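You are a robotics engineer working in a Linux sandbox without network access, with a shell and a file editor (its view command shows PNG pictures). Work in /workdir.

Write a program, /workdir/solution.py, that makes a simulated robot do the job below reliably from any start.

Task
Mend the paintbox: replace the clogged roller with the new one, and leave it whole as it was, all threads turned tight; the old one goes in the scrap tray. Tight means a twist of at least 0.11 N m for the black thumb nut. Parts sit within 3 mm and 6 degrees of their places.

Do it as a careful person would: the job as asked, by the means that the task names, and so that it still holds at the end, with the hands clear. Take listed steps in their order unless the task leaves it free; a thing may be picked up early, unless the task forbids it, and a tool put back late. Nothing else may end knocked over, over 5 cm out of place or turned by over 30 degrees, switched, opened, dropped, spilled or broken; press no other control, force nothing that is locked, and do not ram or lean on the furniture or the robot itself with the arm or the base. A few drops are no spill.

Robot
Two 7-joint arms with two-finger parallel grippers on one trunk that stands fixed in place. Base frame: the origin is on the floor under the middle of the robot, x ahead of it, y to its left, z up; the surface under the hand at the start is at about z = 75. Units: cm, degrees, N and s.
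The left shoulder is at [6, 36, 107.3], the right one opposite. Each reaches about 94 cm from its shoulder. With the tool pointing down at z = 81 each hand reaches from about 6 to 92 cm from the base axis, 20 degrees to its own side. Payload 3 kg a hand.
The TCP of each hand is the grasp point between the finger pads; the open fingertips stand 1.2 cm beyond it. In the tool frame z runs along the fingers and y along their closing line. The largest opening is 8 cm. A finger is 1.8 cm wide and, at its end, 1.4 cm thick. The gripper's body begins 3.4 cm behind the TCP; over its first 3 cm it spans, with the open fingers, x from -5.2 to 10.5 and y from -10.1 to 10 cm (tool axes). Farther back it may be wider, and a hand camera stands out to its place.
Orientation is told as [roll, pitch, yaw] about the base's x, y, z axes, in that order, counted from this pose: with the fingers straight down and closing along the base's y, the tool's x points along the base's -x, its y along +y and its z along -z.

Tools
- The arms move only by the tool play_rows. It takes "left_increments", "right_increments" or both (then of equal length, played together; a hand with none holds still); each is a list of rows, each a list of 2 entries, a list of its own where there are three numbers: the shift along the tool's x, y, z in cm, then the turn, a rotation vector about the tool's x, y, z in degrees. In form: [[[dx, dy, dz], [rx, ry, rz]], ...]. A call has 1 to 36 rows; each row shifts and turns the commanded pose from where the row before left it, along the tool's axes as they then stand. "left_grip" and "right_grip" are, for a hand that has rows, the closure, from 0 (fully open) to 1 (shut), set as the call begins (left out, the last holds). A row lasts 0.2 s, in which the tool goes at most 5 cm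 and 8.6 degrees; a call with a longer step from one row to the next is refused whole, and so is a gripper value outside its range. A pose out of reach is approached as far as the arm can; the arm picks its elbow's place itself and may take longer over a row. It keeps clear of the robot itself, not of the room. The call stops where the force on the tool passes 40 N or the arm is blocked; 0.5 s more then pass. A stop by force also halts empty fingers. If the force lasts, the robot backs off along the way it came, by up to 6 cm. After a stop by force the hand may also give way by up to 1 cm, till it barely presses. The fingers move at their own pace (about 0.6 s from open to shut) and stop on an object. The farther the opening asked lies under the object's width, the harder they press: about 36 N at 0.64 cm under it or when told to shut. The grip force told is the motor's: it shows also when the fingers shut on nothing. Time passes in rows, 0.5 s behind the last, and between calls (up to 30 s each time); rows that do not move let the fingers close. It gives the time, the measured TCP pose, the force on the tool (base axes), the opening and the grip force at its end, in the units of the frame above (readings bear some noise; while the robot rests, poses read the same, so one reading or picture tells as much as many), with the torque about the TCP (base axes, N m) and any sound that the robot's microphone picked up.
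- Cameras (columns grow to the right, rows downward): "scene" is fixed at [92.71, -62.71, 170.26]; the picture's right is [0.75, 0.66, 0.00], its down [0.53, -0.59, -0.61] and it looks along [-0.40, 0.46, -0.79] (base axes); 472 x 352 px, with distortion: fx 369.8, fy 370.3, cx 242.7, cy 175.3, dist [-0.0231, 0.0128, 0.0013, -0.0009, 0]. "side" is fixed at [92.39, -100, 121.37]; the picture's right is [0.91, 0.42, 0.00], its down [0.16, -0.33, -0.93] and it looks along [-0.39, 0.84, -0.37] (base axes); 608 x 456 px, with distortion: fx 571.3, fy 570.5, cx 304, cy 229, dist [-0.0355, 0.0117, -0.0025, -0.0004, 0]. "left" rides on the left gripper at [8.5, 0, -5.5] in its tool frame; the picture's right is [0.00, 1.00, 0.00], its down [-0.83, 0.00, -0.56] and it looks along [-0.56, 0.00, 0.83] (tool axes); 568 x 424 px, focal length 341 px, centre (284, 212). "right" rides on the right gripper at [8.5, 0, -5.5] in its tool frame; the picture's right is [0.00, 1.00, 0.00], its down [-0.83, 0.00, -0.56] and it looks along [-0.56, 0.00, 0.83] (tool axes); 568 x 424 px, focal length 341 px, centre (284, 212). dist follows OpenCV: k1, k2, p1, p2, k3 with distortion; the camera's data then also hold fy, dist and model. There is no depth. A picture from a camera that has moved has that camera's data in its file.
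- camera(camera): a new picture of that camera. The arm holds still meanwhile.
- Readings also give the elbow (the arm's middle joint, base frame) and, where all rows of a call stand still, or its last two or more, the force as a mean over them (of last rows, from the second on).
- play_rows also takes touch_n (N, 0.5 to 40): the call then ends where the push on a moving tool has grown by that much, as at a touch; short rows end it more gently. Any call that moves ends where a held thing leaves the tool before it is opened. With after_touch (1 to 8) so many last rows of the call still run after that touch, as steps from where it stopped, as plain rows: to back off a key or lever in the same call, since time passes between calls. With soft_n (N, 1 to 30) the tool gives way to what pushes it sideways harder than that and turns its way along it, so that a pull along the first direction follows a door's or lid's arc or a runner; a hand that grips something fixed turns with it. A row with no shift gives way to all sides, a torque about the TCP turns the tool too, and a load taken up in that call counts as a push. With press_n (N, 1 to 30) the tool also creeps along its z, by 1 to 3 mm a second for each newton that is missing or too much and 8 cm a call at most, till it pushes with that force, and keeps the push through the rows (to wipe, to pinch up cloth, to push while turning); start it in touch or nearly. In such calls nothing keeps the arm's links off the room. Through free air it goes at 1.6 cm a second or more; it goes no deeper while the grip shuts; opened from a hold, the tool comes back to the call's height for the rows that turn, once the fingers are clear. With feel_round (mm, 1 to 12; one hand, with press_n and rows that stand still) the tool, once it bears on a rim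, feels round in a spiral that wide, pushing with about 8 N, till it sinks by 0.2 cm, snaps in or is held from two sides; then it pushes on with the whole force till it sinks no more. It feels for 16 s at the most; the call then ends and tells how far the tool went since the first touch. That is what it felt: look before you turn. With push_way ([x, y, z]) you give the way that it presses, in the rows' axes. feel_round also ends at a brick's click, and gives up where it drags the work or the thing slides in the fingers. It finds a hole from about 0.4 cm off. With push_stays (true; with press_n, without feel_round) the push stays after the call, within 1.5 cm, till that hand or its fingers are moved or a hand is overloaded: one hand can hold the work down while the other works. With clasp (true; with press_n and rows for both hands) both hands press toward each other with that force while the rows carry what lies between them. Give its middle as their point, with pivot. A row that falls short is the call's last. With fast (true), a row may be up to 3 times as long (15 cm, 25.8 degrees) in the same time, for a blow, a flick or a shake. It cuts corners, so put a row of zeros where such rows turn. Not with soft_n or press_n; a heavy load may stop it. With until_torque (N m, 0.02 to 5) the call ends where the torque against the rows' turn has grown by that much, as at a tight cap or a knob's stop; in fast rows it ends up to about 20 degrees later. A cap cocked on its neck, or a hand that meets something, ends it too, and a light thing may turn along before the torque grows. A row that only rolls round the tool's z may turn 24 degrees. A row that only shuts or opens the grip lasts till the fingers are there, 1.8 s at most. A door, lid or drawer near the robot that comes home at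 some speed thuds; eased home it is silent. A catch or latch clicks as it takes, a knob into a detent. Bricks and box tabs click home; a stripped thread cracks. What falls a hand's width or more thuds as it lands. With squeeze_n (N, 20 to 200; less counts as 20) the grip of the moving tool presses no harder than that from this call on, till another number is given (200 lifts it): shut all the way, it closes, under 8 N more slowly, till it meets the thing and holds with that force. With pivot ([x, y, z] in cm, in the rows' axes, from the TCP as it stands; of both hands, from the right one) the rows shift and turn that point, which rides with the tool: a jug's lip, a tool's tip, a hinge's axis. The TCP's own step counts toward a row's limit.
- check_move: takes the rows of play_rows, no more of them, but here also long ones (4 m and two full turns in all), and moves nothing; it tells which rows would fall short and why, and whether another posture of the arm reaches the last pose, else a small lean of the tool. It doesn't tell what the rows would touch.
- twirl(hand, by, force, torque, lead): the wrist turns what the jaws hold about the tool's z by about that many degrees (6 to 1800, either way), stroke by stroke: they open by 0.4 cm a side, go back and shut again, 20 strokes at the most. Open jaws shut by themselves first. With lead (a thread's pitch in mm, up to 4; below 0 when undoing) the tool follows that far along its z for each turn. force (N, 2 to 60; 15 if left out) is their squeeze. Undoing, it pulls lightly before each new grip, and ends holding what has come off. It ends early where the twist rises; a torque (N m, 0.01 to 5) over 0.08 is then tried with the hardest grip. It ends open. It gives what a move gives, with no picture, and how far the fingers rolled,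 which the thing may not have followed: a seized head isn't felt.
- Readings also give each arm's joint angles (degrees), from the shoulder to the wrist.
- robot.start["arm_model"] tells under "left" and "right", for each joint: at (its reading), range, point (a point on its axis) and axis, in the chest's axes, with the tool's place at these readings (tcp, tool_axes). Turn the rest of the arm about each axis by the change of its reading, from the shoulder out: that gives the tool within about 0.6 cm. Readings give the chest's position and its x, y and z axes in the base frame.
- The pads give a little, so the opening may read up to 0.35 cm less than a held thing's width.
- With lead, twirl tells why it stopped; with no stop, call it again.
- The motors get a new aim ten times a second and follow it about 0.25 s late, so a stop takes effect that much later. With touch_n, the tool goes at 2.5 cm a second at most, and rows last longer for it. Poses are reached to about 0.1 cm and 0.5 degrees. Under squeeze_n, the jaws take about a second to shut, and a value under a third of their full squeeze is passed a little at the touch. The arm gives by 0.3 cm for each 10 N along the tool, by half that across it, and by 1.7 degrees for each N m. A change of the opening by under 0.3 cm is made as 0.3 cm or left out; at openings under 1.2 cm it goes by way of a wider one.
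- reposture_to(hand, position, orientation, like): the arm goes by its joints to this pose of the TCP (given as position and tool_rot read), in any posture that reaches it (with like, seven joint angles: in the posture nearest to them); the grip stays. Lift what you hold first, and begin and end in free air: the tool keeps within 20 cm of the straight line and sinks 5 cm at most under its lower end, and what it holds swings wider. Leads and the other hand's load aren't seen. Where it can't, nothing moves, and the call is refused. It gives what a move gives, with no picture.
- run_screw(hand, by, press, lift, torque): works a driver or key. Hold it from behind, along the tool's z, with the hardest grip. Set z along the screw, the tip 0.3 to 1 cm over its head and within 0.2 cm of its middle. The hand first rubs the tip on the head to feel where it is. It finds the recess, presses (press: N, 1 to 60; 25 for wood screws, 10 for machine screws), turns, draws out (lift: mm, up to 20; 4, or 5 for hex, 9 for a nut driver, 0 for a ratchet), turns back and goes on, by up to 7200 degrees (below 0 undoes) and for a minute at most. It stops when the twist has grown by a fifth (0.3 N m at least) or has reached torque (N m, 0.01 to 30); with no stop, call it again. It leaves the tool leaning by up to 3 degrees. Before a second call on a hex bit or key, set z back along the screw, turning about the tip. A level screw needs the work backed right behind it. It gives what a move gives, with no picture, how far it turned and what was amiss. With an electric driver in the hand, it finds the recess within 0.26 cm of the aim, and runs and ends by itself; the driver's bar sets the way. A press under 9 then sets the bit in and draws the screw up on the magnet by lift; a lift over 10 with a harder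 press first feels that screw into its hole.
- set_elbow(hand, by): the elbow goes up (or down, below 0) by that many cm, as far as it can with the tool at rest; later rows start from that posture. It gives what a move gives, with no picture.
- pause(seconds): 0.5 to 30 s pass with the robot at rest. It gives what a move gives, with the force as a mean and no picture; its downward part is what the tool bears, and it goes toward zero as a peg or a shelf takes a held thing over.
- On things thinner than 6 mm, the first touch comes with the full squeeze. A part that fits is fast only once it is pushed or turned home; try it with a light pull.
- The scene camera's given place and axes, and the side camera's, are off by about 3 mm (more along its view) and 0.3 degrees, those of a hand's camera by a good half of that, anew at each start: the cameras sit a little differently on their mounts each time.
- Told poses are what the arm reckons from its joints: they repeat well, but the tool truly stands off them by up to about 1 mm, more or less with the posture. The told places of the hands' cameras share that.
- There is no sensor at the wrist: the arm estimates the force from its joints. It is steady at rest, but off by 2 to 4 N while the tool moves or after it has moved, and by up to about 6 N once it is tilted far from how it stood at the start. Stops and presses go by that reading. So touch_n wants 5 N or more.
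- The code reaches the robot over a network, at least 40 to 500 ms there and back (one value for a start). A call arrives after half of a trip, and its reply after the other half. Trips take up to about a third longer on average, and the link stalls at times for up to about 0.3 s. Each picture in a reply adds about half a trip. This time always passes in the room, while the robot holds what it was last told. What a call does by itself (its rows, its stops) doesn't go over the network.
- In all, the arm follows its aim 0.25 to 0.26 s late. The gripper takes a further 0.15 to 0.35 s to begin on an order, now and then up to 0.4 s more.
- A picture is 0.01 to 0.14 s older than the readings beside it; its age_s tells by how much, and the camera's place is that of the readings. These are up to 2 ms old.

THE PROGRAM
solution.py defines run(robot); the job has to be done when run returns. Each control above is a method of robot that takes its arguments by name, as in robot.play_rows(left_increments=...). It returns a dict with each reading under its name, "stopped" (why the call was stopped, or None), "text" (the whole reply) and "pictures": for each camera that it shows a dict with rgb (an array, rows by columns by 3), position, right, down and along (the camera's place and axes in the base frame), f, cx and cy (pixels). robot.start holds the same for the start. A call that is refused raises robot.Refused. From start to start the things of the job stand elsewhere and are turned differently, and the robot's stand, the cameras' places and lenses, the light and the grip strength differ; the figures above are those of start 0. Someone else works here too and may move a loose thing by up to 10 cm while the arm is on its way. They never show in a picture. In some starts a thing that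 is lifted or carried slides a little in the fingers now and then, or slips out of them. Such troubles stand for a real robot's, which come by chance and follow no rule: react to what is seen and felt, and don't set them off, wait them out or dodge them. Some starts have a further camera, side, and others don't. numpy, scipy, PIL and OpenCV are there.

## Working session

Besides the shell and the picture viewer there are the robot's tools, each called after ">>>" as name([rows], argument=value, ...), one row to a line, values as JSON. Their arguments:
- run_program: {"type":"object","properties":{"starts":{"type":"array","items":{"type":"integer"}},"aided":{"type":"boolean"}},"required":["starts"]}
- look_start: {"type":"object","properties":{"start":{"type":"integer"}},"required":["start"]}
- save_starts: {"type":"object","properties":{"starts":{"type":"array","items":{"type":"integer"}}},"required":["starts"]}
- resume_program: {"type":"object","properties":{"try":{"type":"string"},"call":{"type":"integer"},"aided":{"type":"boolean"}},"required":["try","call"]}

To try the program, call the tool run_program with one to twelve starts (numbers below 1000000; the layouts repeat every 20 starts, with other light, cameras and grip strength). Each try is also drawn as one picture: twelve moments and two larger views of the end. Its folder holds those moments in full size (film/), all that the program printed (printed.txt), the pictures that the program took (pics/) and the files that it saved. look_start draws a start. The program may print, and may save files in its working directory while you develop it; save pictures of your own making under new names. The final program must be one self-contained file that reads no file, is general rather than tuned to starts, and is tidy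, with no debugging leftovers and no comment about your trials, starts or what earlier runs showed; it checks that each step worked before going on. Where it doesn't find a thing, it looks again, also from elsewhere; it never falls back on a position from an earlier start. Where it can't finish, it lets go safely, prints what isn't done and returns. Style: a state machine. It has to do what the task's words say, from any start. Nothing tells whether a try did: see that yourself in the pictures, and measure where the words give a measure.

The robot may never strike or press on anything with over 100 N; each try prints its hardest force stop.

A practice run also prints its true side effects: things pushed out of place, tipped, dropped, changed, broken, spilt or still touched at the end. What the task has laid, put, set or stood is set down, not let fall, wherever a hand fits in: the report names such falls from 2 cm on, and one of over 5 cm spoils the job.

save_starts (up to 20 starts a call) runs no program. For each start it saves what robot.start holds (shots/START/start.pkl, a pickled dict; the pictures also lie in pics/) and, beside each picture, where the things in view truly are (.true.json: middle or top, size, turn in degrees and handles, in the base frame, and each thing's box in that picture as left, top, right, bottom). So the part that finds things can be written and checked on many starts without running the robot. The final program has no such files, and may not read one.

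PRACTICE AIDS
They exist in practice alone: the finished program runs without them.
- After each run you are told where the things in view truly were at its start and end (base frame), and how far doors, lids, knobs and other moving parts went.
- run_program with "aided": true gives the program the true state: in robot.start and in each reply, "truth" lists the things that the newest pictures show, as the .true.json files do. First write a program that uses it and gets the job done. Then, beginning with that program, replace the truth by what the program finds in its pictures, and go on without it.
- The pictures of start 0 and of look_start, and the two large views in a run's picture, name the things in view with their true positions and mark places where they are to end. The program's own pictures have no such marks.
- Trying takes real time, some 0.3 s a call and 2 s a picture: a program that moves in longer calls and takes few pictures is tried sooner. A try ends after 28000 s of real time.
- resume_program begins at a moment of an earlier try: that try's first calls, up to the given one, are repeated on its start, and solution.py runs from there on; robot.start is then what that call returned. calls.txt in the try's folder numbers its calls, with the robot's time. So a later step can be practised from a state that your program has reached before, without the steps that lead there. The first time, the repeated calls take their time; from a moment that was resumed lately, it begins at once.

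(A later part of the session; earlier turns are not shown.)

```bash
cd /workdir && cat src/a_geometry.py src/e_arm.py src/z_debug.py
```

```text
"""Mends the paintbox: swaps its clogged roller for the new one and closes it up tight.

Things are found in the hand cameras' pictures by fitting edge models of them.  A state
machine takes the box apart and puts it together again, and looks before and after each step.
Units are cm, degrees and N; a pose is a 4 x 4 matrix in the base frame.
"""
import collections
import itertools
import math

import cv2
import numpy as np

TABLE = 75.0
X, Y, Z = np.eye(3)


# ---------------------------------------------------------------- poses

def pose(position=(0, 0, 0), turn=(0, 0, 0)):
    """The pose at a position, turned by a rotation vector."""
    result = np.eye(4)
    result[:3, :3] = cv2.Rodrigues(np.radians(np.asarray(turn, float)))[0]
    result[:3, 3] = position
    return result


def upright(position, yaw):
    return pose(position, (0, 0, yaw))


def downward(position, yaw, pitch=0.0):
    """A tool pose with the fingers down; the hand's camera looks on in the yaw's direction."""
    return upright(position, yaw) @ pose(turn=(0, 180 + pitch, 0))


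def inverse(frame):
    return np.linalg.inv(frame)


def place(frame, points):
    return np.asarray(points, float) @ frame[:3, :3].T + frame[:3, 3]


def shifted(frame, shift):
    return pose(shift) @ frame


def at_height(frame, z):
    return shifted(frame, (0, 0, z - frame[2, 3]))


def rotation_vector(frame):
    return np.degrees(cv2.Rodrigues(np.ascontiguousarray(frame[:3, :3]))[0].ravel())


def yaw_of(frame):
    """The yaw of an upright thing or a downward tool, read from its y axis."""
    return math.degrees(math.atan2(-frame[0, 1], frame[1, 1]))


def wrap(angle, period=360.0):
    return (angle + period / 2) % period - period / 2


def apart(first, second):
    """The level distance between two poses."""
    return float(np.linalg.norm(first[:2, 3] - second[:2, 3]))


def distinct(frames, gap):
    """The poses, less those that lie within the gap of an earlier one."""
    kept = []
    for frame in frames:
        if all(apart(frame, other) > gap for other in kept):
            kept.append(frame)
    return kept


def unit(vectors):
    return vectors / (np.linalg.norm(vectors, axis=-1, keepdims=True) + 1e-9)


def stepped(frame, step, axes):
    """The pose after a shift and a turn about its own origin, both told in the given axes."""
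    moved = pose(turn=axes @ step[3:]) @ frame
    moved[:3, 3] = frame[:3, 3] + axes @ step[:3]
    return moved



# ---------------------------------------------------------------- the arms

class Trouble(Exception):
    """A step didn't work."""


class Lost(Trouble):
    """A thing isn't where it was last seen."""

    def __init__(self, thing):
        super().__init__(f"the {thing.name} isn't where it was")
        self.thing = thing


TOLD_MOUNT = pose((8.5, 0, -5.5), -34.25 * Y) @ pose(turn=90 * Z)


def camera_pose(picture):
    left, _, right = np.linalg.svd(np.transpose([picture[axis] for axis in ("right", "down", "along")]))
    frame = pose(picture["position"])
    frame[:3, :3] = left @ right
    return frame


class Arm:
    """One arm with its gripper and camera.  It keeps track of its aim, the commanded pose.
    A picture tells the tool's pose more finely than the readings, whose offset it also gives."""
    MOST_ROWS, FULL_OPENING = 36, 8.0
    ELBOW_SWINGS = (0, 10, 20, -10)

    def __init__(self, robot, hand):
        self.robot, self.hand, self.reading = robot, hand, robot.start
        self.side = 1 if hand == "left" else -1
        self.chain = Chain(robot.start, hand)
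        self.aim = camera_pose(robot.start["pictures"][hand]) @ inverse(TOLD_MOUNT)
        self.offsets = [self.aim[:3, 3] - self.read("position")]
        self.mount, self.tint, self.calibrated = TOLD_MOUNT, None, False
        self.parked = downward((33, 45 * self.side, HIGH_Z), 0)
        self.overview = downward((50, 5 * self.side, 117), 0, 20)
        postures = (self.chain.solve(self.overview, self.joints, swing) for swing in self.ELBOW_SWINGS)
        self.postures = [Chain.unwound(joints) for joints in postures if joints is not None]

    def read(self, name):
        return np.array(self.reading[f"{self.hand}_{name}"], float)

    @property
    def tool(self):
        roll, pitch, yaw = self.read("tool_rot")
        position = self.read("position") + np.mean(self.offsets[-8:], axis=0)
        return downward(position, yaw, pitch) @ pose(turn=-roll * X)

    @property
    def joints(self):
        return self.read("joint angles")

    @property
    def opening(self):
        return float(self.read("opening"))

    @property
    def way(self):
        return Way(99.0, self.joints, self.aim, [])

    def play(self, poses, opening=None, **options):
        """Takes the tool through the poses; tells whether a touch ended the move."""
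        if opening is not None:
            options[f"{self.hand}_grip"] = 1 - opening / self.FULL_OPENING
        for first in range(0, len(poses), self.MOST_ROWS):
            rows = []
            for goal in poses[first:first + self.MOST_ROWS]:
                step = inverse(self.aim) @ goal
                shift, turn = step[:3, 3].round(2), rotation_vector(step).round(1)
                self.aim = self.aim @ pose(shift, turn)
                rows.append([shift.tolist(), turn.tolist()])
            self.reading = self.robot.play_rows(**{f"{self.hand}_increments": rows}, **options)
            stopped = self.reading["stopped"]
            touched = bool(stopped) and "as much as was asked" in stopped
            log_call(self, rows, options)  # DEBUG
            if touched:
                self.aim = at_height(self.aim, self.tool[2, 3])
            error = inverse(self.aim) @ self.tool
            if np.linalg.norm(error[:3, 3]) > 0.4 or np.linalg.norm(rotation_vector(error)) > 2.5:
                self.aim = self.tool
            if touched:
                return True
            if stopped:
                raise Trouble(stopped)
        return False

    def move(self, *corners, step=3.5, **options):
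        poses = []
        for corner in corners:
            poses += self.chain.between(poses[-1] if poses else self.aim, corner, step, 8.0)
        return self.play(poses or [self.aim], **options)

    def roll(self, angle, sink=0.0, rests=0, **options):
        """Rolls the tool about its z, which turns a nut down for an angle above zero."""
        count = math.ceil(abs(angle) / 23)
        shares = [k / count for k in range(1, count + 1)] + [1.0] * rests
        return self.play([self.aim @ pose(sink * k * Z, angle * k * Z) for k in shares], **options)

    def open(self, opening):
        self.play([self.aim], opening)

    def shut(self, squeeze):
        self.play([self.aim], 0.0, squeeze_n=squeeze)

    def twist(self):
        """The mean torque about the vertical over some small rolls; one reading is too rough."""
        readings = []
        for _ in range(8):
            self.roll(2.5)
            readings.append(self.read("ft_torque")[2])
        return np.mean(readings)

    def lower(self, goal, step, touch, beyond=0.0):
        """Goes gently down to the goal and so far beyond it, or till it touches; tells how far
        above the goal it is.  An early touch may be the arm's own noise, so it is tried again."""
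        for firmness in (touch, touch + 3):
            touched = self.move(shifted(goal, -beyond * Z), step=step, touch_n=firmness)
            if not touched or self.tool[2, 3] < goal[2, 3] + 0.2:
                break
        return self.tool[2, 3] - goal[2, 3]

    def feel_for_hole(self):
        still = {f"{self.hand}_increments": [[[0, 0, 0], [0, 0, 0]]] * 3}
        self.reading = self.robot.play_rows(**still, press_n=6, feel_round=3)
        self.aim = self.tool
        log_call(self, [], {})  # DEBUG

    def take_posture(self, joints):
        """Swings the elbow to where it is at these joint angles, with the tool at the same pose."""
        if np.abs(joints - self.joints).max() > 6:
            self.reading = self.robot.reposture_to(
                hand=self.hand, position=self.read("position").tolist(),
                orientation=self.read("tool_rot").tolist(), like=joints.round(1).tolist())
            self.aim = self.tool
            log_posture(self, joints)  # DEBUG

    def look(self):
        self.play([self.aim])
        reply = self.robot.camera(camera=self.hand)
        picture = reply["pictures"][self.hand]
        self.aim = camera_pose(picture) @ inverse(TOLD_MOUNT)
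        self.offsets.append(self.aim[:3, 3] - self.read("position"))
        view = View(picture, self.aim, self.mount, self.opening, self.tint)
        self.tint = view.tint
        log_look(self, view, reply)  # DEBUG
        return view


# debugging aids (left out of the final build)
import time as _time
_TRUTH = {}
import builtins as _b
def _p(*a):
    if _TRUTH.get("offline"): return _b.print(*a)
    with open("log.txt", "a") as f: _b.print(*a, file=f)
def print(*a, **k):
    if not _TRUTH.get("offline"): _p("##", *a)
    _b.print(*a, **k)
_NAMES = {"paintbox": "paintbox", "scrap tray": "scrap tray", "roller rest": "roller rest", "cover": "roller cover",
          "first nut": "black thumb nut", "second nut": "black thumb nut", "clogged roller": "clogged roller", "new roller": "new roller",
          "leaflet": "leaflet", "press": "rivet press ram"}
_COUNT = [0]
def _r(v, n=2): return np.round(np.asarray(v, float), n).tolist()
def log_text(text): _p("    " + text)
def log_call(arm, rows, options):
    r = arm.reading
    extra = " | ".join(l for l in r["text"].split("\n") if not l.startswith(("left_", "right_", "chest", "time", "head pan", "stops so far")) and "allow" not in l)
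    if extra and "as much as was asked" not in extra: _p("    !!", r["time"], extra[:300])
def log_posture(arm, joints): _p("    posture", arm.hand, _r(joints, 0), "->", _r(arm.read("joint angles"), 0), arm.reading["stopped"])
def log_look(arm, view, reply):
    _TRUTH["now"] = reply.get("truth") or []
    _COUNT[0] += 1
    import pickle, os
    ok, png = cv2.imencode(".png", reply["pictures"][arm.hand]["rgb"])
    with open("view_%03d.pkl" % _COUNT[0], "wb") as f:
        pickle.dump(dict(png=png, f=view.focus, centre=view.centre, tool=view.tool, mount=view.mount, opening=arm.opening, tint=view.tint, truth=_TRUTH["now"], hand=arm.hand), f)
def log_state(job, state):
    again, _TRUTH["state"] = _TRUTH.get("state") == state.__name__, state.__name__
    if state.__name__ in ("choose", "lift", "carry"): _save(job, state.__name__)
    if not again:
        _p("%.0f %s %s %s" % (max(a.reading["time"] for a in job.arms), state.__name__.upper(), job.part.name if job.part else "", job.arm.hand))
def _truth(thing, frame):
    found = [t for t in _TRUTH.get("now", []) if t["name"] == _NAMES.get(thing.name) and "centre" in t]
    if not found: return ""
    t = min(found, key=lambda t: np.linalg.norm(np.array(t["centre"][:2]) - frame[:2, 3]))
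    return "T%s %s/%s" % (t["centre"], t.get("yaw"), t.get("tilt"))
def log_fit(job, thing, fit, what):
    extra = ""
    if what == "in hand":
        local = inverse(job.hand.frame) @ fit.frame
        extra = "grip %s %s" % (_r(local[:3, 3], 3), _r(rotation_vector(local @ inverse(job.grip)), 1))
    if what == "seated":
        off = inverse(job.box.frame @ thing.home) @ fit.frame
        extra = "off %s %s" % (_r(off[:3, 3]), _r(rotation_vector(off), 1))
    if what in ("far", "close"): extra = "axis %s" % _r(fit.frame[:3, :3] @ thing.AXIS)
    _p("    v%d %s %s %s yaw %.1f s%.2f c%.2f v%.2f m%.2f %s %s" % (_COUNT[0], what, thing.name, _r(fit.frame[:3, 3]), yaw_of(fit.frame), fit.support, fit.colour, fit.shown, fit.merit, extra, _truth(thing, fit.frame)))
def log_gauge(job, views, shape, others, B):
    _p("    v%d gauge %s yaw %.2f tilt %s moved %s sup %s %s" % (_COUNT[0], _r(B[:3, 3], 3), yaw_of(B), _r(B[:2, 2] * 57.3), _r((B - job.box.frame)[:3, 3], 3), [round(Fit(v, shape, B, others).support, 2) for v in views], _truth(job.box, B)))
def log_plan(job, plan): _p("    plan", plan.arm.hand, "room %.1f" % plan.room, "joints", _r(plan.joints, 0), "stroke", plan.stance.stroke, "cpu %.0f" % _time.process_time())
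def log_calibration(job, views):
    arm = job.arm
    _p("    mount", _r((arm.mount - TOLD_MOUNT)[:3, 3]), _r(rotation_vector(arm.mount @ inverse(TOLD_MOUNT))), "box", _r(job.box.frame[:3, 3]),
          [_r((refine([v], job.box.shape, job.box.frame, np.array([1, 1, .2, 0, 0, 2])) - job.box.frame)[:3, 3]) for v in views], _truth(job.box, job.box.frame))
def log_pose(job, goal, what):
    arm = job.arm
    _p("    %s err %s %s F %s open %.2f" % (what, _r((arm.tool - goal)[:3, 3]), _r(rotation_vector(arm.tool @ inverse(goal)), 1), _r(arm.read("force"), 1), arm.opening), "J", _r(arm.joints, 0))
def log_torque(job, what):
    arm = job.arm
    _TRUTH["tq"] = _TRUTH.get("tq", "") + " %s T%.2f G%.0f Fz%.1f" % (what, arm.read("ft_torque")[2], arm.read("grasp_force"), arm.read("force")[2])
    if what == "opened": _p("   ", _TRUTH.pop("tq"))
def _plain(v):
    if isinstance(v, np.ndarray): return v.tolist()
    if isinstance(v, dict): return {k: _plain(x) for k, x in v.items() if k not in ("rgb", "truth")}
    if isinstance(v, (list, tuple)): return [_plain(x) for x in v]
    return v.item() if isinstance(v, np.generic) else v
def _save(job, name):
    import json
    t = max(a.reading["time"] for a in job.arms)
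    start = _TRUTH.setdefault("start", _plain({k: v for k, v in job.robot.start.items() if k != "text"}))
    d = dict(start=start, time=t, arm=job.arm.hand, things={x.name: x.frame for x in (job.box, job.tray, job.rest, job.leaflet, job.press, job.hand)},
             parts={p.name: [p.holder.name, p.local, p.astray, getattr(p, "tight", True)] for p in (job.old, job.new, job.cover, *job.nuts)},
             arms={a.hand: [a.aim, a.mount, a.tint, a.calibrated, a.offsets] for a in job.arms},
             part=job.part and job.part.name, target=job.target and job.target.name, grip=job.grip)
    json.dump(_plain(d), open("state_%04d_%s.json" % (t, name), "w"))
def _restore(robot, d):
    class Fake: start = d["start"]
    job = Job(Fake); job.robot = robot; _TRUTH["start"] = d["start"]
    things = {x.name: x for x in (job.box, job.tray, job.rest, job.leaflet, job.press, job.hand, job.table)}
    parts = {p.name: p for p in (job.old, job.new, job.cover, *job.nuts)}
    for name, frame in d["things"].items(): things[name].frame = None if frame is None else np.array(frame)
    for name, (holder, local, astray, tight) in d["parts"].items():
        parts[name].give_to(things[holder], np.array(local)); parts[name].astray, parts[name].tight = astray, tight
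    for a in job.arms:
        aim, mount, a.tint, a.calibrated, offsets = d["arms"][a.hand]
        a.robot, a.reading, a.aim, a.mount, a.offsets = robot, robot.start, np.array(aim), np.array(mount), [np.array(o) for o in offsets]
        if a.hand == d["arm"]: job.arm = a
    job.part, job.target, job.grip = parts.get(d["part"]), things.get(d["target"]), d["grip"] and np.array(d["grip"])
    return job
```

```bash
cd /workdir && cat src/c_vision.py src/d_chain.py
```

```text
# ---------------------------------------------------------------- seeing

def ramp(value, low, high):
    return np.clip((value - low) / (high - low), 0, 1)


def sample(image, pixels):
    """The image's values at an array of (column, row) positions, zero outside."""
    grid = np.ascontiguousarray(pixels.reshape(len(pixels), -1, 2), np.float32)
    values = cv2.remap(image, grid, None, cv2.INTER_LINEAR, borderMode=cv2.BORDER_CONSTANT)
    return values.reshape(pixels.shape[:-1] + image.shape[2:])


class View:
    """A hand camera's picture, with the poses of the camera and of the tool.
    Its load is what the hand held, as (shape, pose) pairs."""

    def __init__(self, picture, tool, mount, opening, tint=None):
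        self.tool, self.mount, self.tint, self.load = tool, mount, tint, []
        self.focus, self.centre = picture["f"], np.array([picture["cx"], picture["cy"]]) - 0.5
        self.image = cv2.GaussianBlur(picture["rgb"].astype(np.float32), (0, 0), 0.6)
        self.free = self._clear_of_fingers(opening)
        self.colours = self._colours()
        self.directions = self._directions()

    @property
    def camera(self):
        return self.tool @ self.mount

    def project(self, points):
        local = place(inverse(self.camera), points)
        return self.centre + self.focus * local[..., :2] / np.maximum(local[..., 2:], 0.5)

    def ground(self, pixels, z):
        """Where the rays through the pixels meet the level z."""
        camera = self.camera
        rays = np.c_[(pixels - self.centre) / self.focus, np.ones(len(pixels))] @ camera[:3, :3].T
        return camera[:3, 3] + rays * (z - camera[2, 3]) / np.minimum(rays[:, 2:], -0.05)

    def scale(self, point):
        """Pixels to the cm at a point."""
        return self.focus / max(4.0, place(inverse(self.camera), point)[2])

    def _clear_of_fingers(self, opening):
        free = np.zeros(self.image.shape[:2], np.float32)
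        free[4:-4, 4:-4] = 1
        pad = itertools.product((-1.0, 1.0), (0.0, 1.5), (-0.8, 1.25))
        shank = itertools.chain(itertools.product((-1.1, 1.1), (0.5, 1.6), (-0.3,)),
                                itertools.product((-1.2, 1.2), (1.0, 4.2), (-3.4,)))
        for corners, side in itertools.product((list(pad), list(shank)), (-1, 1)):
            local = (np.array(corners) + Y * (opening / 2 - 0.1)) * (1, side, 1)
            hull = cv2.convexHull(self.project(place(self.tool, local)).astype(np.int32))
            cv2.fillConvexPoly(free, hull, 0)
        return free

    def _colours(self):
        """For each colour, how well each pixel has it.  The teal mat tells the camera's tint."""
        red, green, blue = np.log(cv2.GaussianBlur(self.image, (0, 0), 0.8) + 6).transpose(2, 0, 1)
        warm, cool, light = red - green, blue - green, green - np.median(green)
        if self.tint is None:
            lit = (self.free > 0) & (light > -0.4)
            mat = lit & (warm < np.percentile(warm[lit], 10) + 0.07)
            self.tint = np.median(warm[mat]) + 0.18, np.median(cool[mat]) + 0.02
        warm, cool = warm - self.tint[0], cool - self.tint[1]
        plain = ramp(np.abs(cool), 0.17, 0.1)
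        colours = {
            "navy": ramp(cool, -0.1, 0.0) * ramp(warm, 0.1, 0.0) * ramp(light, -0.1, -0.5),
            "grey": plain * ramp(np.abs(warm - 0.01), 0.12, 0.07) * ramp(light, -1.5, -1.0),
            "black": ramp(light, -0.3, -0.8) * ramp(np.hypot(warm - 0.02, cool), 0.2, 0.12),
            "red": ramp(warm, 0.25, 0.45) * ramp(cool, -0.3, -0.15),
            "brass": ramp(cool, -0.4, -0.65) * ramp(warm, -0.02, 0.08),
            "wood": ramp(cool, -0.13, -0.23) * ramp(warm, 0.03, 0.12),
            "green": ramp(warm, -0.2, -0.32) * ramp(cool, -0.02, -0.1) * ramp(light, -0.2, -0.5),
            "mat": plain * ramp(np.abs(warm + 0.18), 0.13, 0.08) * ramp(light, -1.5, -1.2),
        }
        return {name: (share * self.free).astype(np.float32) for name, share in colours.items()}

    def _directions(self):
        """The edges' directions at twice their angle, scaled by how clear the edges are."""
        image = cv2.GaussianBlur(self.image, (0, 0), 0.7)
        across, down = (cv2.Sobel(image, -1, *way, scale=1 / 8) for way in ((1, 0), (0, 1)))
        field = np.dstack([(across ** 2 - down ** 2).mean(2), (2 * across * down).mean(2)])
        faint = (0.8 + 0.02 * image.mean(2)) ** 2
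        return field * (self.free / (np.linalg.norm(field, axis=2) + faint))[..., None]

    def shows(self, points):
        """Which points lie in the picture, clear of the fingers."""
        return sample(self.free, self.project(points)) > 0.9

    def features(self, shape, frame, others, anywhere=False):
        """The edge samples and marks of a posed shape that neither it nor the others hide."""
        eye = self.camera[:3, 3]
        groups = [shape.outline(place(inverse(frame), eye)), *shape.marks.values()]
        points = place(frame, np.vstack([group[:, :3] for group in groups]))
        seen = self.shows(points) | anywhere
        for other, other_frame in [(shape, frame), *others, *self.load]:
            into = inverse(other_frame)
            seen &= ~other.hides(place(into, eye), place(into, points))
        seen = np.split(seen, np.cumsum([len(group) for group in groups[:-1]]))
        edges, *marks = (group[kept] for group, kept in zip(groups, seen))
        return edges, {colour: points[::len(points) // 40 + 1]
                       for colour, points in zip(shape.marks, marks) if len(points) > 2}

    def colouring(self, marks, frame, shifts=np.zeros((1, 3))):
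        """For each shift of a pose, the share of its marks that show their colour."""
        shares = [sample(self.colours[colour], self.project(place(frame, points) + shifts[:, None]))
                  .mean(1) for colour, points in marks.items()]
        return np.mean(shares or [np.zeros(len(shifts))], axis=0)

    def normals(self, points, tangents):
        pixels = self.project(points)
        along = unit(self.project(points + 0.05 * tangents) - pixels)
        return pixels, along[..., ::-1] * (-1, 1)

    def nearest_edges(self, pixels, normals, reach):
        """How far along each normal the best edge lies, and how clear it is."""
        offsets = np.arange(-reach - 1.5, reach + 1.6, 0.5)
        line = pixels[:, None] + offsets[:, None] * normals[:, None]
        along = (normals[:, ::-1] * (-1, 1))[:, None]
        profile = sum(sample(self.image, line + k * along) for k in (-2, -1, 0, 1, 2)) / 5
        slope = np.sqrt(((profile[:, 2:] - profile[:, :-2]) ** 2).mean(2))
        before, here, after = slope[:, :-2], slope[:, 1:-1], slope[:, 2:]
        offsets = offsets[2:-2]
        clarity = here ** 2 / (here ** 2 + (1.0 + 0.03 * profile[:, 2:-2].mean(2)) ** 2)
        merit = (here >= np.maximum(before, after)) * clarity * here ** 0.25
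        best = np.arange(len(pixels)), (merit * np.exp(-0.7 * (offsets / reach) ** 2)).argmax(1)
        fine = 0.25 * (after - before) / (2 * here - before - after + 1e-6)
        return offsets[best[1]] + np.clip(fine[best], -0.25, 0.25), (clarity * (merit > 0))[best]

    def edge_equations(self, edges, frame, reach):
        """For each edge sample: its point, the pixels that a shift of it moves it across the
        edge, the pixels to the picture's edge, and the weight of that finding."""
        points = place(frame, edges[:, :3])
        pixels, normals = self.normals(points, edges[:, 3:6] @ frame[:3, :3].T)
        offsets, clarity = self.nearest_edges(pixels, normals, reach)
        local = place(inverse(self.camera), points)
        inward = -(normals * local[:, :2]).sum(1) / local[:, 2]
        slopes = np.c_[normals, inward] * self.focus / local[:, 2:] @ self.camera[:3, :3].T
        return points, slopes, offsets, edges[:, 6] * clarity / (1 + (2 * offsets / reach) ** 2)


def rates(points, slopes, origin, axes):
    """Pixels across each edge for each cm of shift and degree of turn about the origin."""
    return np.c_[slopes @ axes, np.radians(np.cross(points - origin, slopes) @ axes)]


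class Fit:
    """A shape's pose in a view, with the shares of its edges and colours that the view bears out."""

    def __init__(self, view, shape, frame, others=()):
        self.frame, self.support, self.colour, self.shown = frame, 0.0, 0.0, 0.0
        edges, marks = view.features(shape, frame, others)
        if len(edges) < 12:
            return
        pixels, normals = view.normals(place(frame, edges[:, :3]), edges[:, 3:6] @ frame[:3, :3].T)
        offsets, clarity = view.nearest_edges(pixels, normals, 2.5)
        agreed = (sample(view.directions, pixels) * doubled(normals)).sum(1)
        hit = ramp(np.abs(offsets), 2.0, 1.0) * ramp(clarity, 0.15, 0.4) * ramp(agreed, 0, 0.15)
        self.support = float(np.average(hit, weights=edges[:, 6]))
        keyed = {colour: points for colour, points in marks.items() if colour == shape.key}
        self.colour = math.prod(view.colouring(group, frame)[0] for group in (marks, keyed or marks)) ** 0.5
        self.shown = float(view.shows(place(frame, shape.edges[:, :3])).mean())

    @property
    def merit(self):
        return self.support * math.sqrt(self.colour) * min(1.0, self.shown / 0.6)


def doubled(normals):
    across, down = normals[..., 0], normals[..., 1]
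    return np.stack([across ** 2 - down ** 2, 2 * across * down], -1)


def refine(views, shape, frame, spread, axes=np.eye(3), others=(), reaches=(4, 3, 2, 2)):
    """Draws the shape's edges onto the pictures' edges; spread tells how free each motion is."""
    spread = np.maximum(spread, 1e-4)
    moved = np.zeros(6)
    for reach in reaches:
        normal, right = np.diag(1 / spread ** 2), -moved / spread ** 2
        for view in views:
            edges = view.features(shape, frame, others)[0]
            if len(edges):
                points, slopes, offsets, weights = view.edge_equations(edges, frame, reach)
                rows = rates(points, slopes, frame[:3, 3], axes)
                normal, right = normal + rows.T * weights @ rows, right + rows.T @ (weights * offsets)
        step = np.linalg.solve(normal, right)
        frame, moved = stepped(frame, step, axes), moved + step
    return frame


def calibrate(views, shape, frames, others):
    """How the camera truly sits on its hand, and the shape's pose, from its fits in views
    between which the hand was rolled.  The camera's error turns with the hand; the shape doesn't."""
    spread = np.array([5, 5, 1e-4, 1e-4, 1e-4, 5, 0.3, 0.3, 0.3, 0.3, 0.3, 0.3])
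    frame, mount = upright((*frames[0][:2, 3], TABLE), yaw_of(frames[0])), views[0].mount
    for _ in range(3):
        normal, right = np.diag(25 / spread ** 2), np.zeros(12)
        for view, own in zip(views, frames):
            edges = view.features(shape, own, others)[0]
            points, slopes, offsets, weights = view.edge_equations(edges, own, 2)
            offsets = offsets + ((points - place(frame, edges[:, :3])) * slopes).sum(1)
            rows = np.c_[rates(points, slopes, frame[:3, 3], np.eye(3)),
                         -rates(points, slopes, view.camera[:3, 3], view.tool[:3, :3])]
            normal, right = normal + rows.T * weights @ rows, right + rows.T @ (weights * offsets)
        step = np.linalg.solve(normal, right) * (spread > 0.1)
        frame, mount = stepped(frame, step[:6], np.eye(3)), stepped(mount, step[6:], np.eye(3))
        frames = [frame] * len(views)
        for view in views:
            view.mount = mount
    return mount, frame


def spaced(half_range, step):
    count = math.ceil(half_range / step - 0.5)
    return np.linspace(-half_range, half_range, 2 * count + 1) if count > 0 else np.zeros(1)


def scan(view, shape, guess, ranges, axes, others):
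    """The best (score, pose) pairs of a grid within the ranges (three shifts, three turns)."""
    scale = view.scale(guess[:3, 3])
    step = max(2.5 / scale, min(max(ranges[:3]) / 8, shape.size / 5, 1.0))
    blur = 0.5 * step * scale
    directions = cv2.GaussianBlur(view.directions, (0, 0), blur) * math.sqrt(blur)
    shifts = np.array(list(itertools.product(*(spaced(r, step) for r in ranges[:3])))) @ axes.T
    turn_step = math.degrees(1.2 * step / shape.size)
    found = []
    for turn in itertools.product(*(spaced(r, turn_step) for r in ranges[3:])):
        frame = stepped(guess, np.r_[0, 0, 0, turn], axes)
        edges, marks = view.features(shape, frame, others, anywhere=True)
        if len(edges) >= 12:
            edges = edges[::len(edges) // 150 + 1]
            pixels, normals = view.normals(place(frame, edges[:, :3]) + shifts[:, None],
                                           edges[:, 3:6] @ frame[:3, :3].T)
            scores = (sample(directions, pixels) * doubled(normals)).sum(2) @ edges[:, 6]
            scores = scores / max(edges[:, 6].sum(), 30) + 0.6 * view.colouring(marks, frame, shifts)
            found += [(scores[k], shifted(frame, shifts[k])) for k in np.argsort(-scores)[:2]]
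    return sorted(found, key=lambda item: -item[0]), blur


def match(view, shape, guess, ranges, axes=np.eye(3), others=(), play=0.0):
    """The best fit within the ranges about the guess; play frees further motions a little.
    The fit that starts from the guess itself stands unless another is clearly better."""
    found, blur = scan(view, shape, guess, ranges, axes, others)
    spread, reaches = np.array(ranges) + play, (max(4.0, 2 * blur), 3, 3, 2, 2)
    fits = [Fit(view, shape, refine([view], shape, frame, spread, axes, others, reaches), others)
            for frame in [guess] + [frame for _, frame in found[:4]]]
    return max(fits, key=lambda fit: fit.merit + 0.04 * (fit is fits[0]))


def find(view, shape, resting, reach, yaw_range, others=()):
    """The best fits of a shape that rests like the given pose, within (x, y) reach of that pose."""
    half = 7.0 if shape.size > 3 else 4.0
    shifts = np.array(list(itertools.product(spaced(half, 0.7), spaced(half, 0.7), [0])))
    counts = [round(length / (2 * half)) for length in reach]
    found = []
    for tile in itertools.product(*(range(-count, count + 1) for count in counts), [0]):
        guess = shifted(resting, 2 * half * np.array(tile))
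        if view.colouring({shape.key: shape.marks[shape.key][::4]}, guess, shifts).max() > 0.15:
            found += scan(view, shape, guess, (half, half, 0, 0, 0, yaw_range), np.eye(3), ())[0][:2]
    found.sort(key=lambda item: -item[0])
    near = (1.2, 1.2, 0, 0, 0, min(yaw_range, 50 / shape.size))
    starts = distinct([frame for _, frame in found], 1.2)[:6]
    fits = [match(view, shape, frame, near, others=others) for frame in starts]
    return sorted(fits, key=lambda fit: -fit.merit)

# ---------------------------------------------------------------- the arms' kinematics

HAND_BALLS = np.array([
    *[(0, y, z, 3.2) for y in (-7.4, -3, 3, 7.4) for z in (-6.4, -7.4)],
    (9.0, 0, -5.9, 2.2), (5.0, 0, -7.0, 1.5), (-3.6, 0, -5.8, 2.2),
    (0, 7, -12.5, 2.6), (0, -7, -12.5, 2.6), (0, 0, -13.5, 4.8), (0, 0, -19, 5.2), (0, 0, -23.5, 5.2)])
FINGER_POINTS = np.array(list(itertools.product(np.linspace(-0.9, 0.9, 7), np.linspace(0, 1.4, 5), (1.2, 0, -1.5))))
FOREARM_BALLS = np.array([(0, 0, 5.7), (0, 7.5, 5.7), (5, 9.5, 3.4), (9, 9, 3.4), (14, 8, 3.4),
                          (18, 5, 4.2), (22, 0, 6), (30, 0, 6), (38, 0, 7)])


class Chain:
    """An arm's joints and a model of its bulk, as balls."""

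    def __init__(self, start, hand):
        model = start["arm_model"][hand]
        chest = pose(start["chest position"])
        chest[:3, :3] = np.transpose(start["chest axes"])
        self.inward = 1 if hand == "right" else -1
        self.rest, self.limits = np.array(model["at"]), np.array(model["range"])
        self.points, self.axes = place(chest, model["point"]), model["axis"] @ chest[:3, :3].T
        self.tool = pose(model["tcp"])
        self.tool[:3, :3] = np.transpose(model["tool_axes"])
        self.tool = chest @ self.tool
        self.shoulder = self.points[0]

    def forward(self, joints):
        """The joints' points and axes, and the tool's pose."""
        moved, points, axes = np.eye(4), [], []
        for point, axis, angle in zip(self.points, self.axes, joints - self.rest):
            points.append(place(moved, point))
            axes.append(moved[:3, :3] @ axis)
            turn = pose(turn=axis * angle)
            turn[:3, 3] = point - turn[:3, :3] @ point
            moved = moved @ turn
        return np.array(points), np.array(axes), moved @ self.tool

    def solve(self, target, joints, swing=None):
        """The nearest joint angles for a pose, or None; swing puts the elbow so far to the left."""
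        left = unit(np.cross(Z, target[:3, 3] - self.shoulder))
        low, high = np.minimum(self.limits[:, 0] + 4, joints - 1), np.maximum(self.limits[:, 1] - 4, joints + 1)
        for _ in range(25):
            points, axes, tool = self.forward(joints)
            error = np.r_[target[:3, 3] - tool[:3, 3], rotation_vector(target @ inverse(tool))]
            rows = np.c_[np.radians(np.cross(axes, tool[:3, 3] - points)), axes].T
            if swing is not None:
                error = np.r_[error, swing - left @ (points[3] - self.shoulder)]
                elbow = np.radians(np.cross(axes, points[3] - points)) @ left * (np.arange(7) < 3)
                rows = np.vstack([rows, elbow])
            if np.abs(error).max() < 0.1:
                return joints if ((joints > low) & (joints < high)).all() else None
            step = rows.T @ np.linalg.solve(rows @ rows.T + 2e-4 * np.eye(len(rows)), error)
            joints = joints + step * min(1.0, 20 / np.abs(step).max())
        return None

    @staticmethod
    def unwound(joints):
        """Of the shoulder's two ways to hold the same posture, the one farther from its limits."""
        twin = np.r_[wrap(joints[0] + 180), -joints[1], wrap(joints[2] + 180), joints[3:]]
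        return min(joints, twin, key=lambda angles: np.abs(angles[:3]).max())

    def balls(self, joints):
        """Centres and radii of balls that cover the hand (less its fingers) and the forearm."""
        points, axes, tool = self.forward(joints)
        back = axes[4] * np.sign(axes[4] @ (points[3] - points[5]))
        forearm = points[5] + FOREARM_BALLS[:, :2] @ np.array([back, self.inward * axes[5]])
        return (np.vstack([place(tool, HAND_BALLS[:, :3]), forearm]),
                np.r_[HAND_BALLS[:, 3], FOREARM_BALLS[:, 2]])

    def off_middle(self, tool):
        """How far the tool's yaw lies from the middle of the turn that the wrist has there."""
        return wrap(yaw_of(tool) - self.middle_yaw(tool))

    def middle_yaw(self, tool):
        out = tool[:3, 3] - self.shoulder
        return math.degrees(math.atan2(out[1], out[0])) + 45 * self.inward

    def between(self, start, goal, step, turn):
        """Poses on the straight way to the goal, turning the way round that the wrist can."""
        spin = sum(sign * (self.middle_yaw(tool) + self.off_middle(tool))
                   for sign, tool in ((1, goal), (-1, start)))
        tilt = rotation_vector(inverse(pose(turn=spin * Z) @ start) @ goal)
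        motion = np.r_[goal[:3, 3] - start[:3, 3], spin * Z]
        count = math.ceil(max(np.linalg.norm(motion[:3]) / step,
                              (abs(spin) + np.linalg.norm(tilt)) / turn) - 0.002)
        return [stepped(start, motion * share, np.eye(3)) @ pose(turn=tilt * share)
                for share in np.linspace(0, 1, count + 1)[1:]]


# ---------------------------------------------------------------- planning

CARRY_Z, OVER_ALL_Z, HIGH_Z = 84.5, 107.0, 120.0
GOOD_ROOM, LEAST_ROOM = 2.5, 0.7

Way = collections.namedtuple("Way", "room joints tool corners")
NO_WAY = Way(-99.0, None, None, [])


def roomiest(options):
    """The first option with room enough, else the roomiest; the demand sinks as the search goes on."""
    best = NO_WAY
    for count, option in enumerate(options):
        best = option if option.room > best.room else best
        if best.room >= max(GOOD_ROOM - 0.04 * count, 2 * LEAST_ROOM):
            break
    return best


def rolled(tool, angle):
    return tool @ pose(turn=angle * Z)


class Planner:
    """Rehearses an arm's moves among the tall and the low things, as (shape, pose) pairs."""

    def __init__(self, chain, tall, low):
        self.chain = chain
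        self.obstacles = [(shape, inverse(frame), weight)
                          for group, weight in ((tall, 1), (low, 3)) for shape, frame in group]

    def room(self, joints):
        """The least gap round the arm.  Low things may come closer; an arm that is stretched or
        near a joint's limit has none."""
        centres, radii = self.chain.balls(joints)
        lowest = (centres[:, 2] - radii).min()
        gaps = [weight * (shape.distance(place(into, centres)) - radii).min()
                for shape, into, weight in self.obstacles if weight == 1 or lowest < CARRY_Z - 1]
        to_limit = np.abs(self.chain.limits - joints[:, None]).min()
        return min(gaps + [(joints[3] - 33) / 6, to_limit / 7, 3 * (lowest - TABLE - 1)])

    def follow(self, way, corners):
        """The way, carried on in straight lines through the corners."""
        room, joints, tool, _ = way
        if room <= 0:
            return NO_WAY
        for corner in corners:
            for tool in self.chain.between(tool, corner, 5, 25):
                joints = self.chain.solve(tool, joints)
                room = -99.0 if joints is None else min(room, self.room(joints))
                if room <= 0:
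                    return NO_WAY
        return Way(room, joints, tool, way.corners + corners)

    def route(self, way, goal):
        """The way, carried on to the goal over the low things and round the tall ones."""
        if way.room <= 0 or apart(way.tool, goal) < 0.5 and min(way.tool[2, 3], goal[2, 3]) > CARRY_Z - 0.3:
            return self.follow(way, [goal])
        start, end = (at_height(tool, max(tool[2, 3], CARRY_Z)) for tool in (way.tool, goal))
        lowest = CARRY_Z + (7 if abs(start[2, 3] - end[2, 3]) > 10 else 0)

        def corners(level, detour):
            leave, arrive = shifted(start, detour), shifted(end, detour)
            across = [at_height(tool, max(tool[2, 3], level)) for tool in (leave, arrive)]
            return [start, leave, *across, arrive, end, goal]

        ways = (self.follow(Way(99.0, way.joints, way.tool, []), corners(level, detour))
                for level in (lowest, OVER_ALL_Z) for detour in ((0, 0, 0), (0, 8, 0), (-6, -5, 0)))
        best = roomiest(ways)
        return Way(min(way.room, best.room), best.joints, best.tool, way.corners + best.corners)

    def visit(self, way, tool, stroke):
        """The way, carried on to a place of work, through the hand's stroke there and up again."""
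        sweep = [rolled(tool, side * stroke / 2) for side in (1, -1)]
        if abs(self.chain.off_middle(tool)) + stroke / 2 > 170:
            return NO_WAY
        joints = self.chain.solve(tool, way.joints)
        if joints is not None and self.room(joints) < -1:
            return NO_WAY
        return self.follow(self.route(way, tool), sweep + [at_height(tool, max(tool[2, 3], CARRY_Z))])
```

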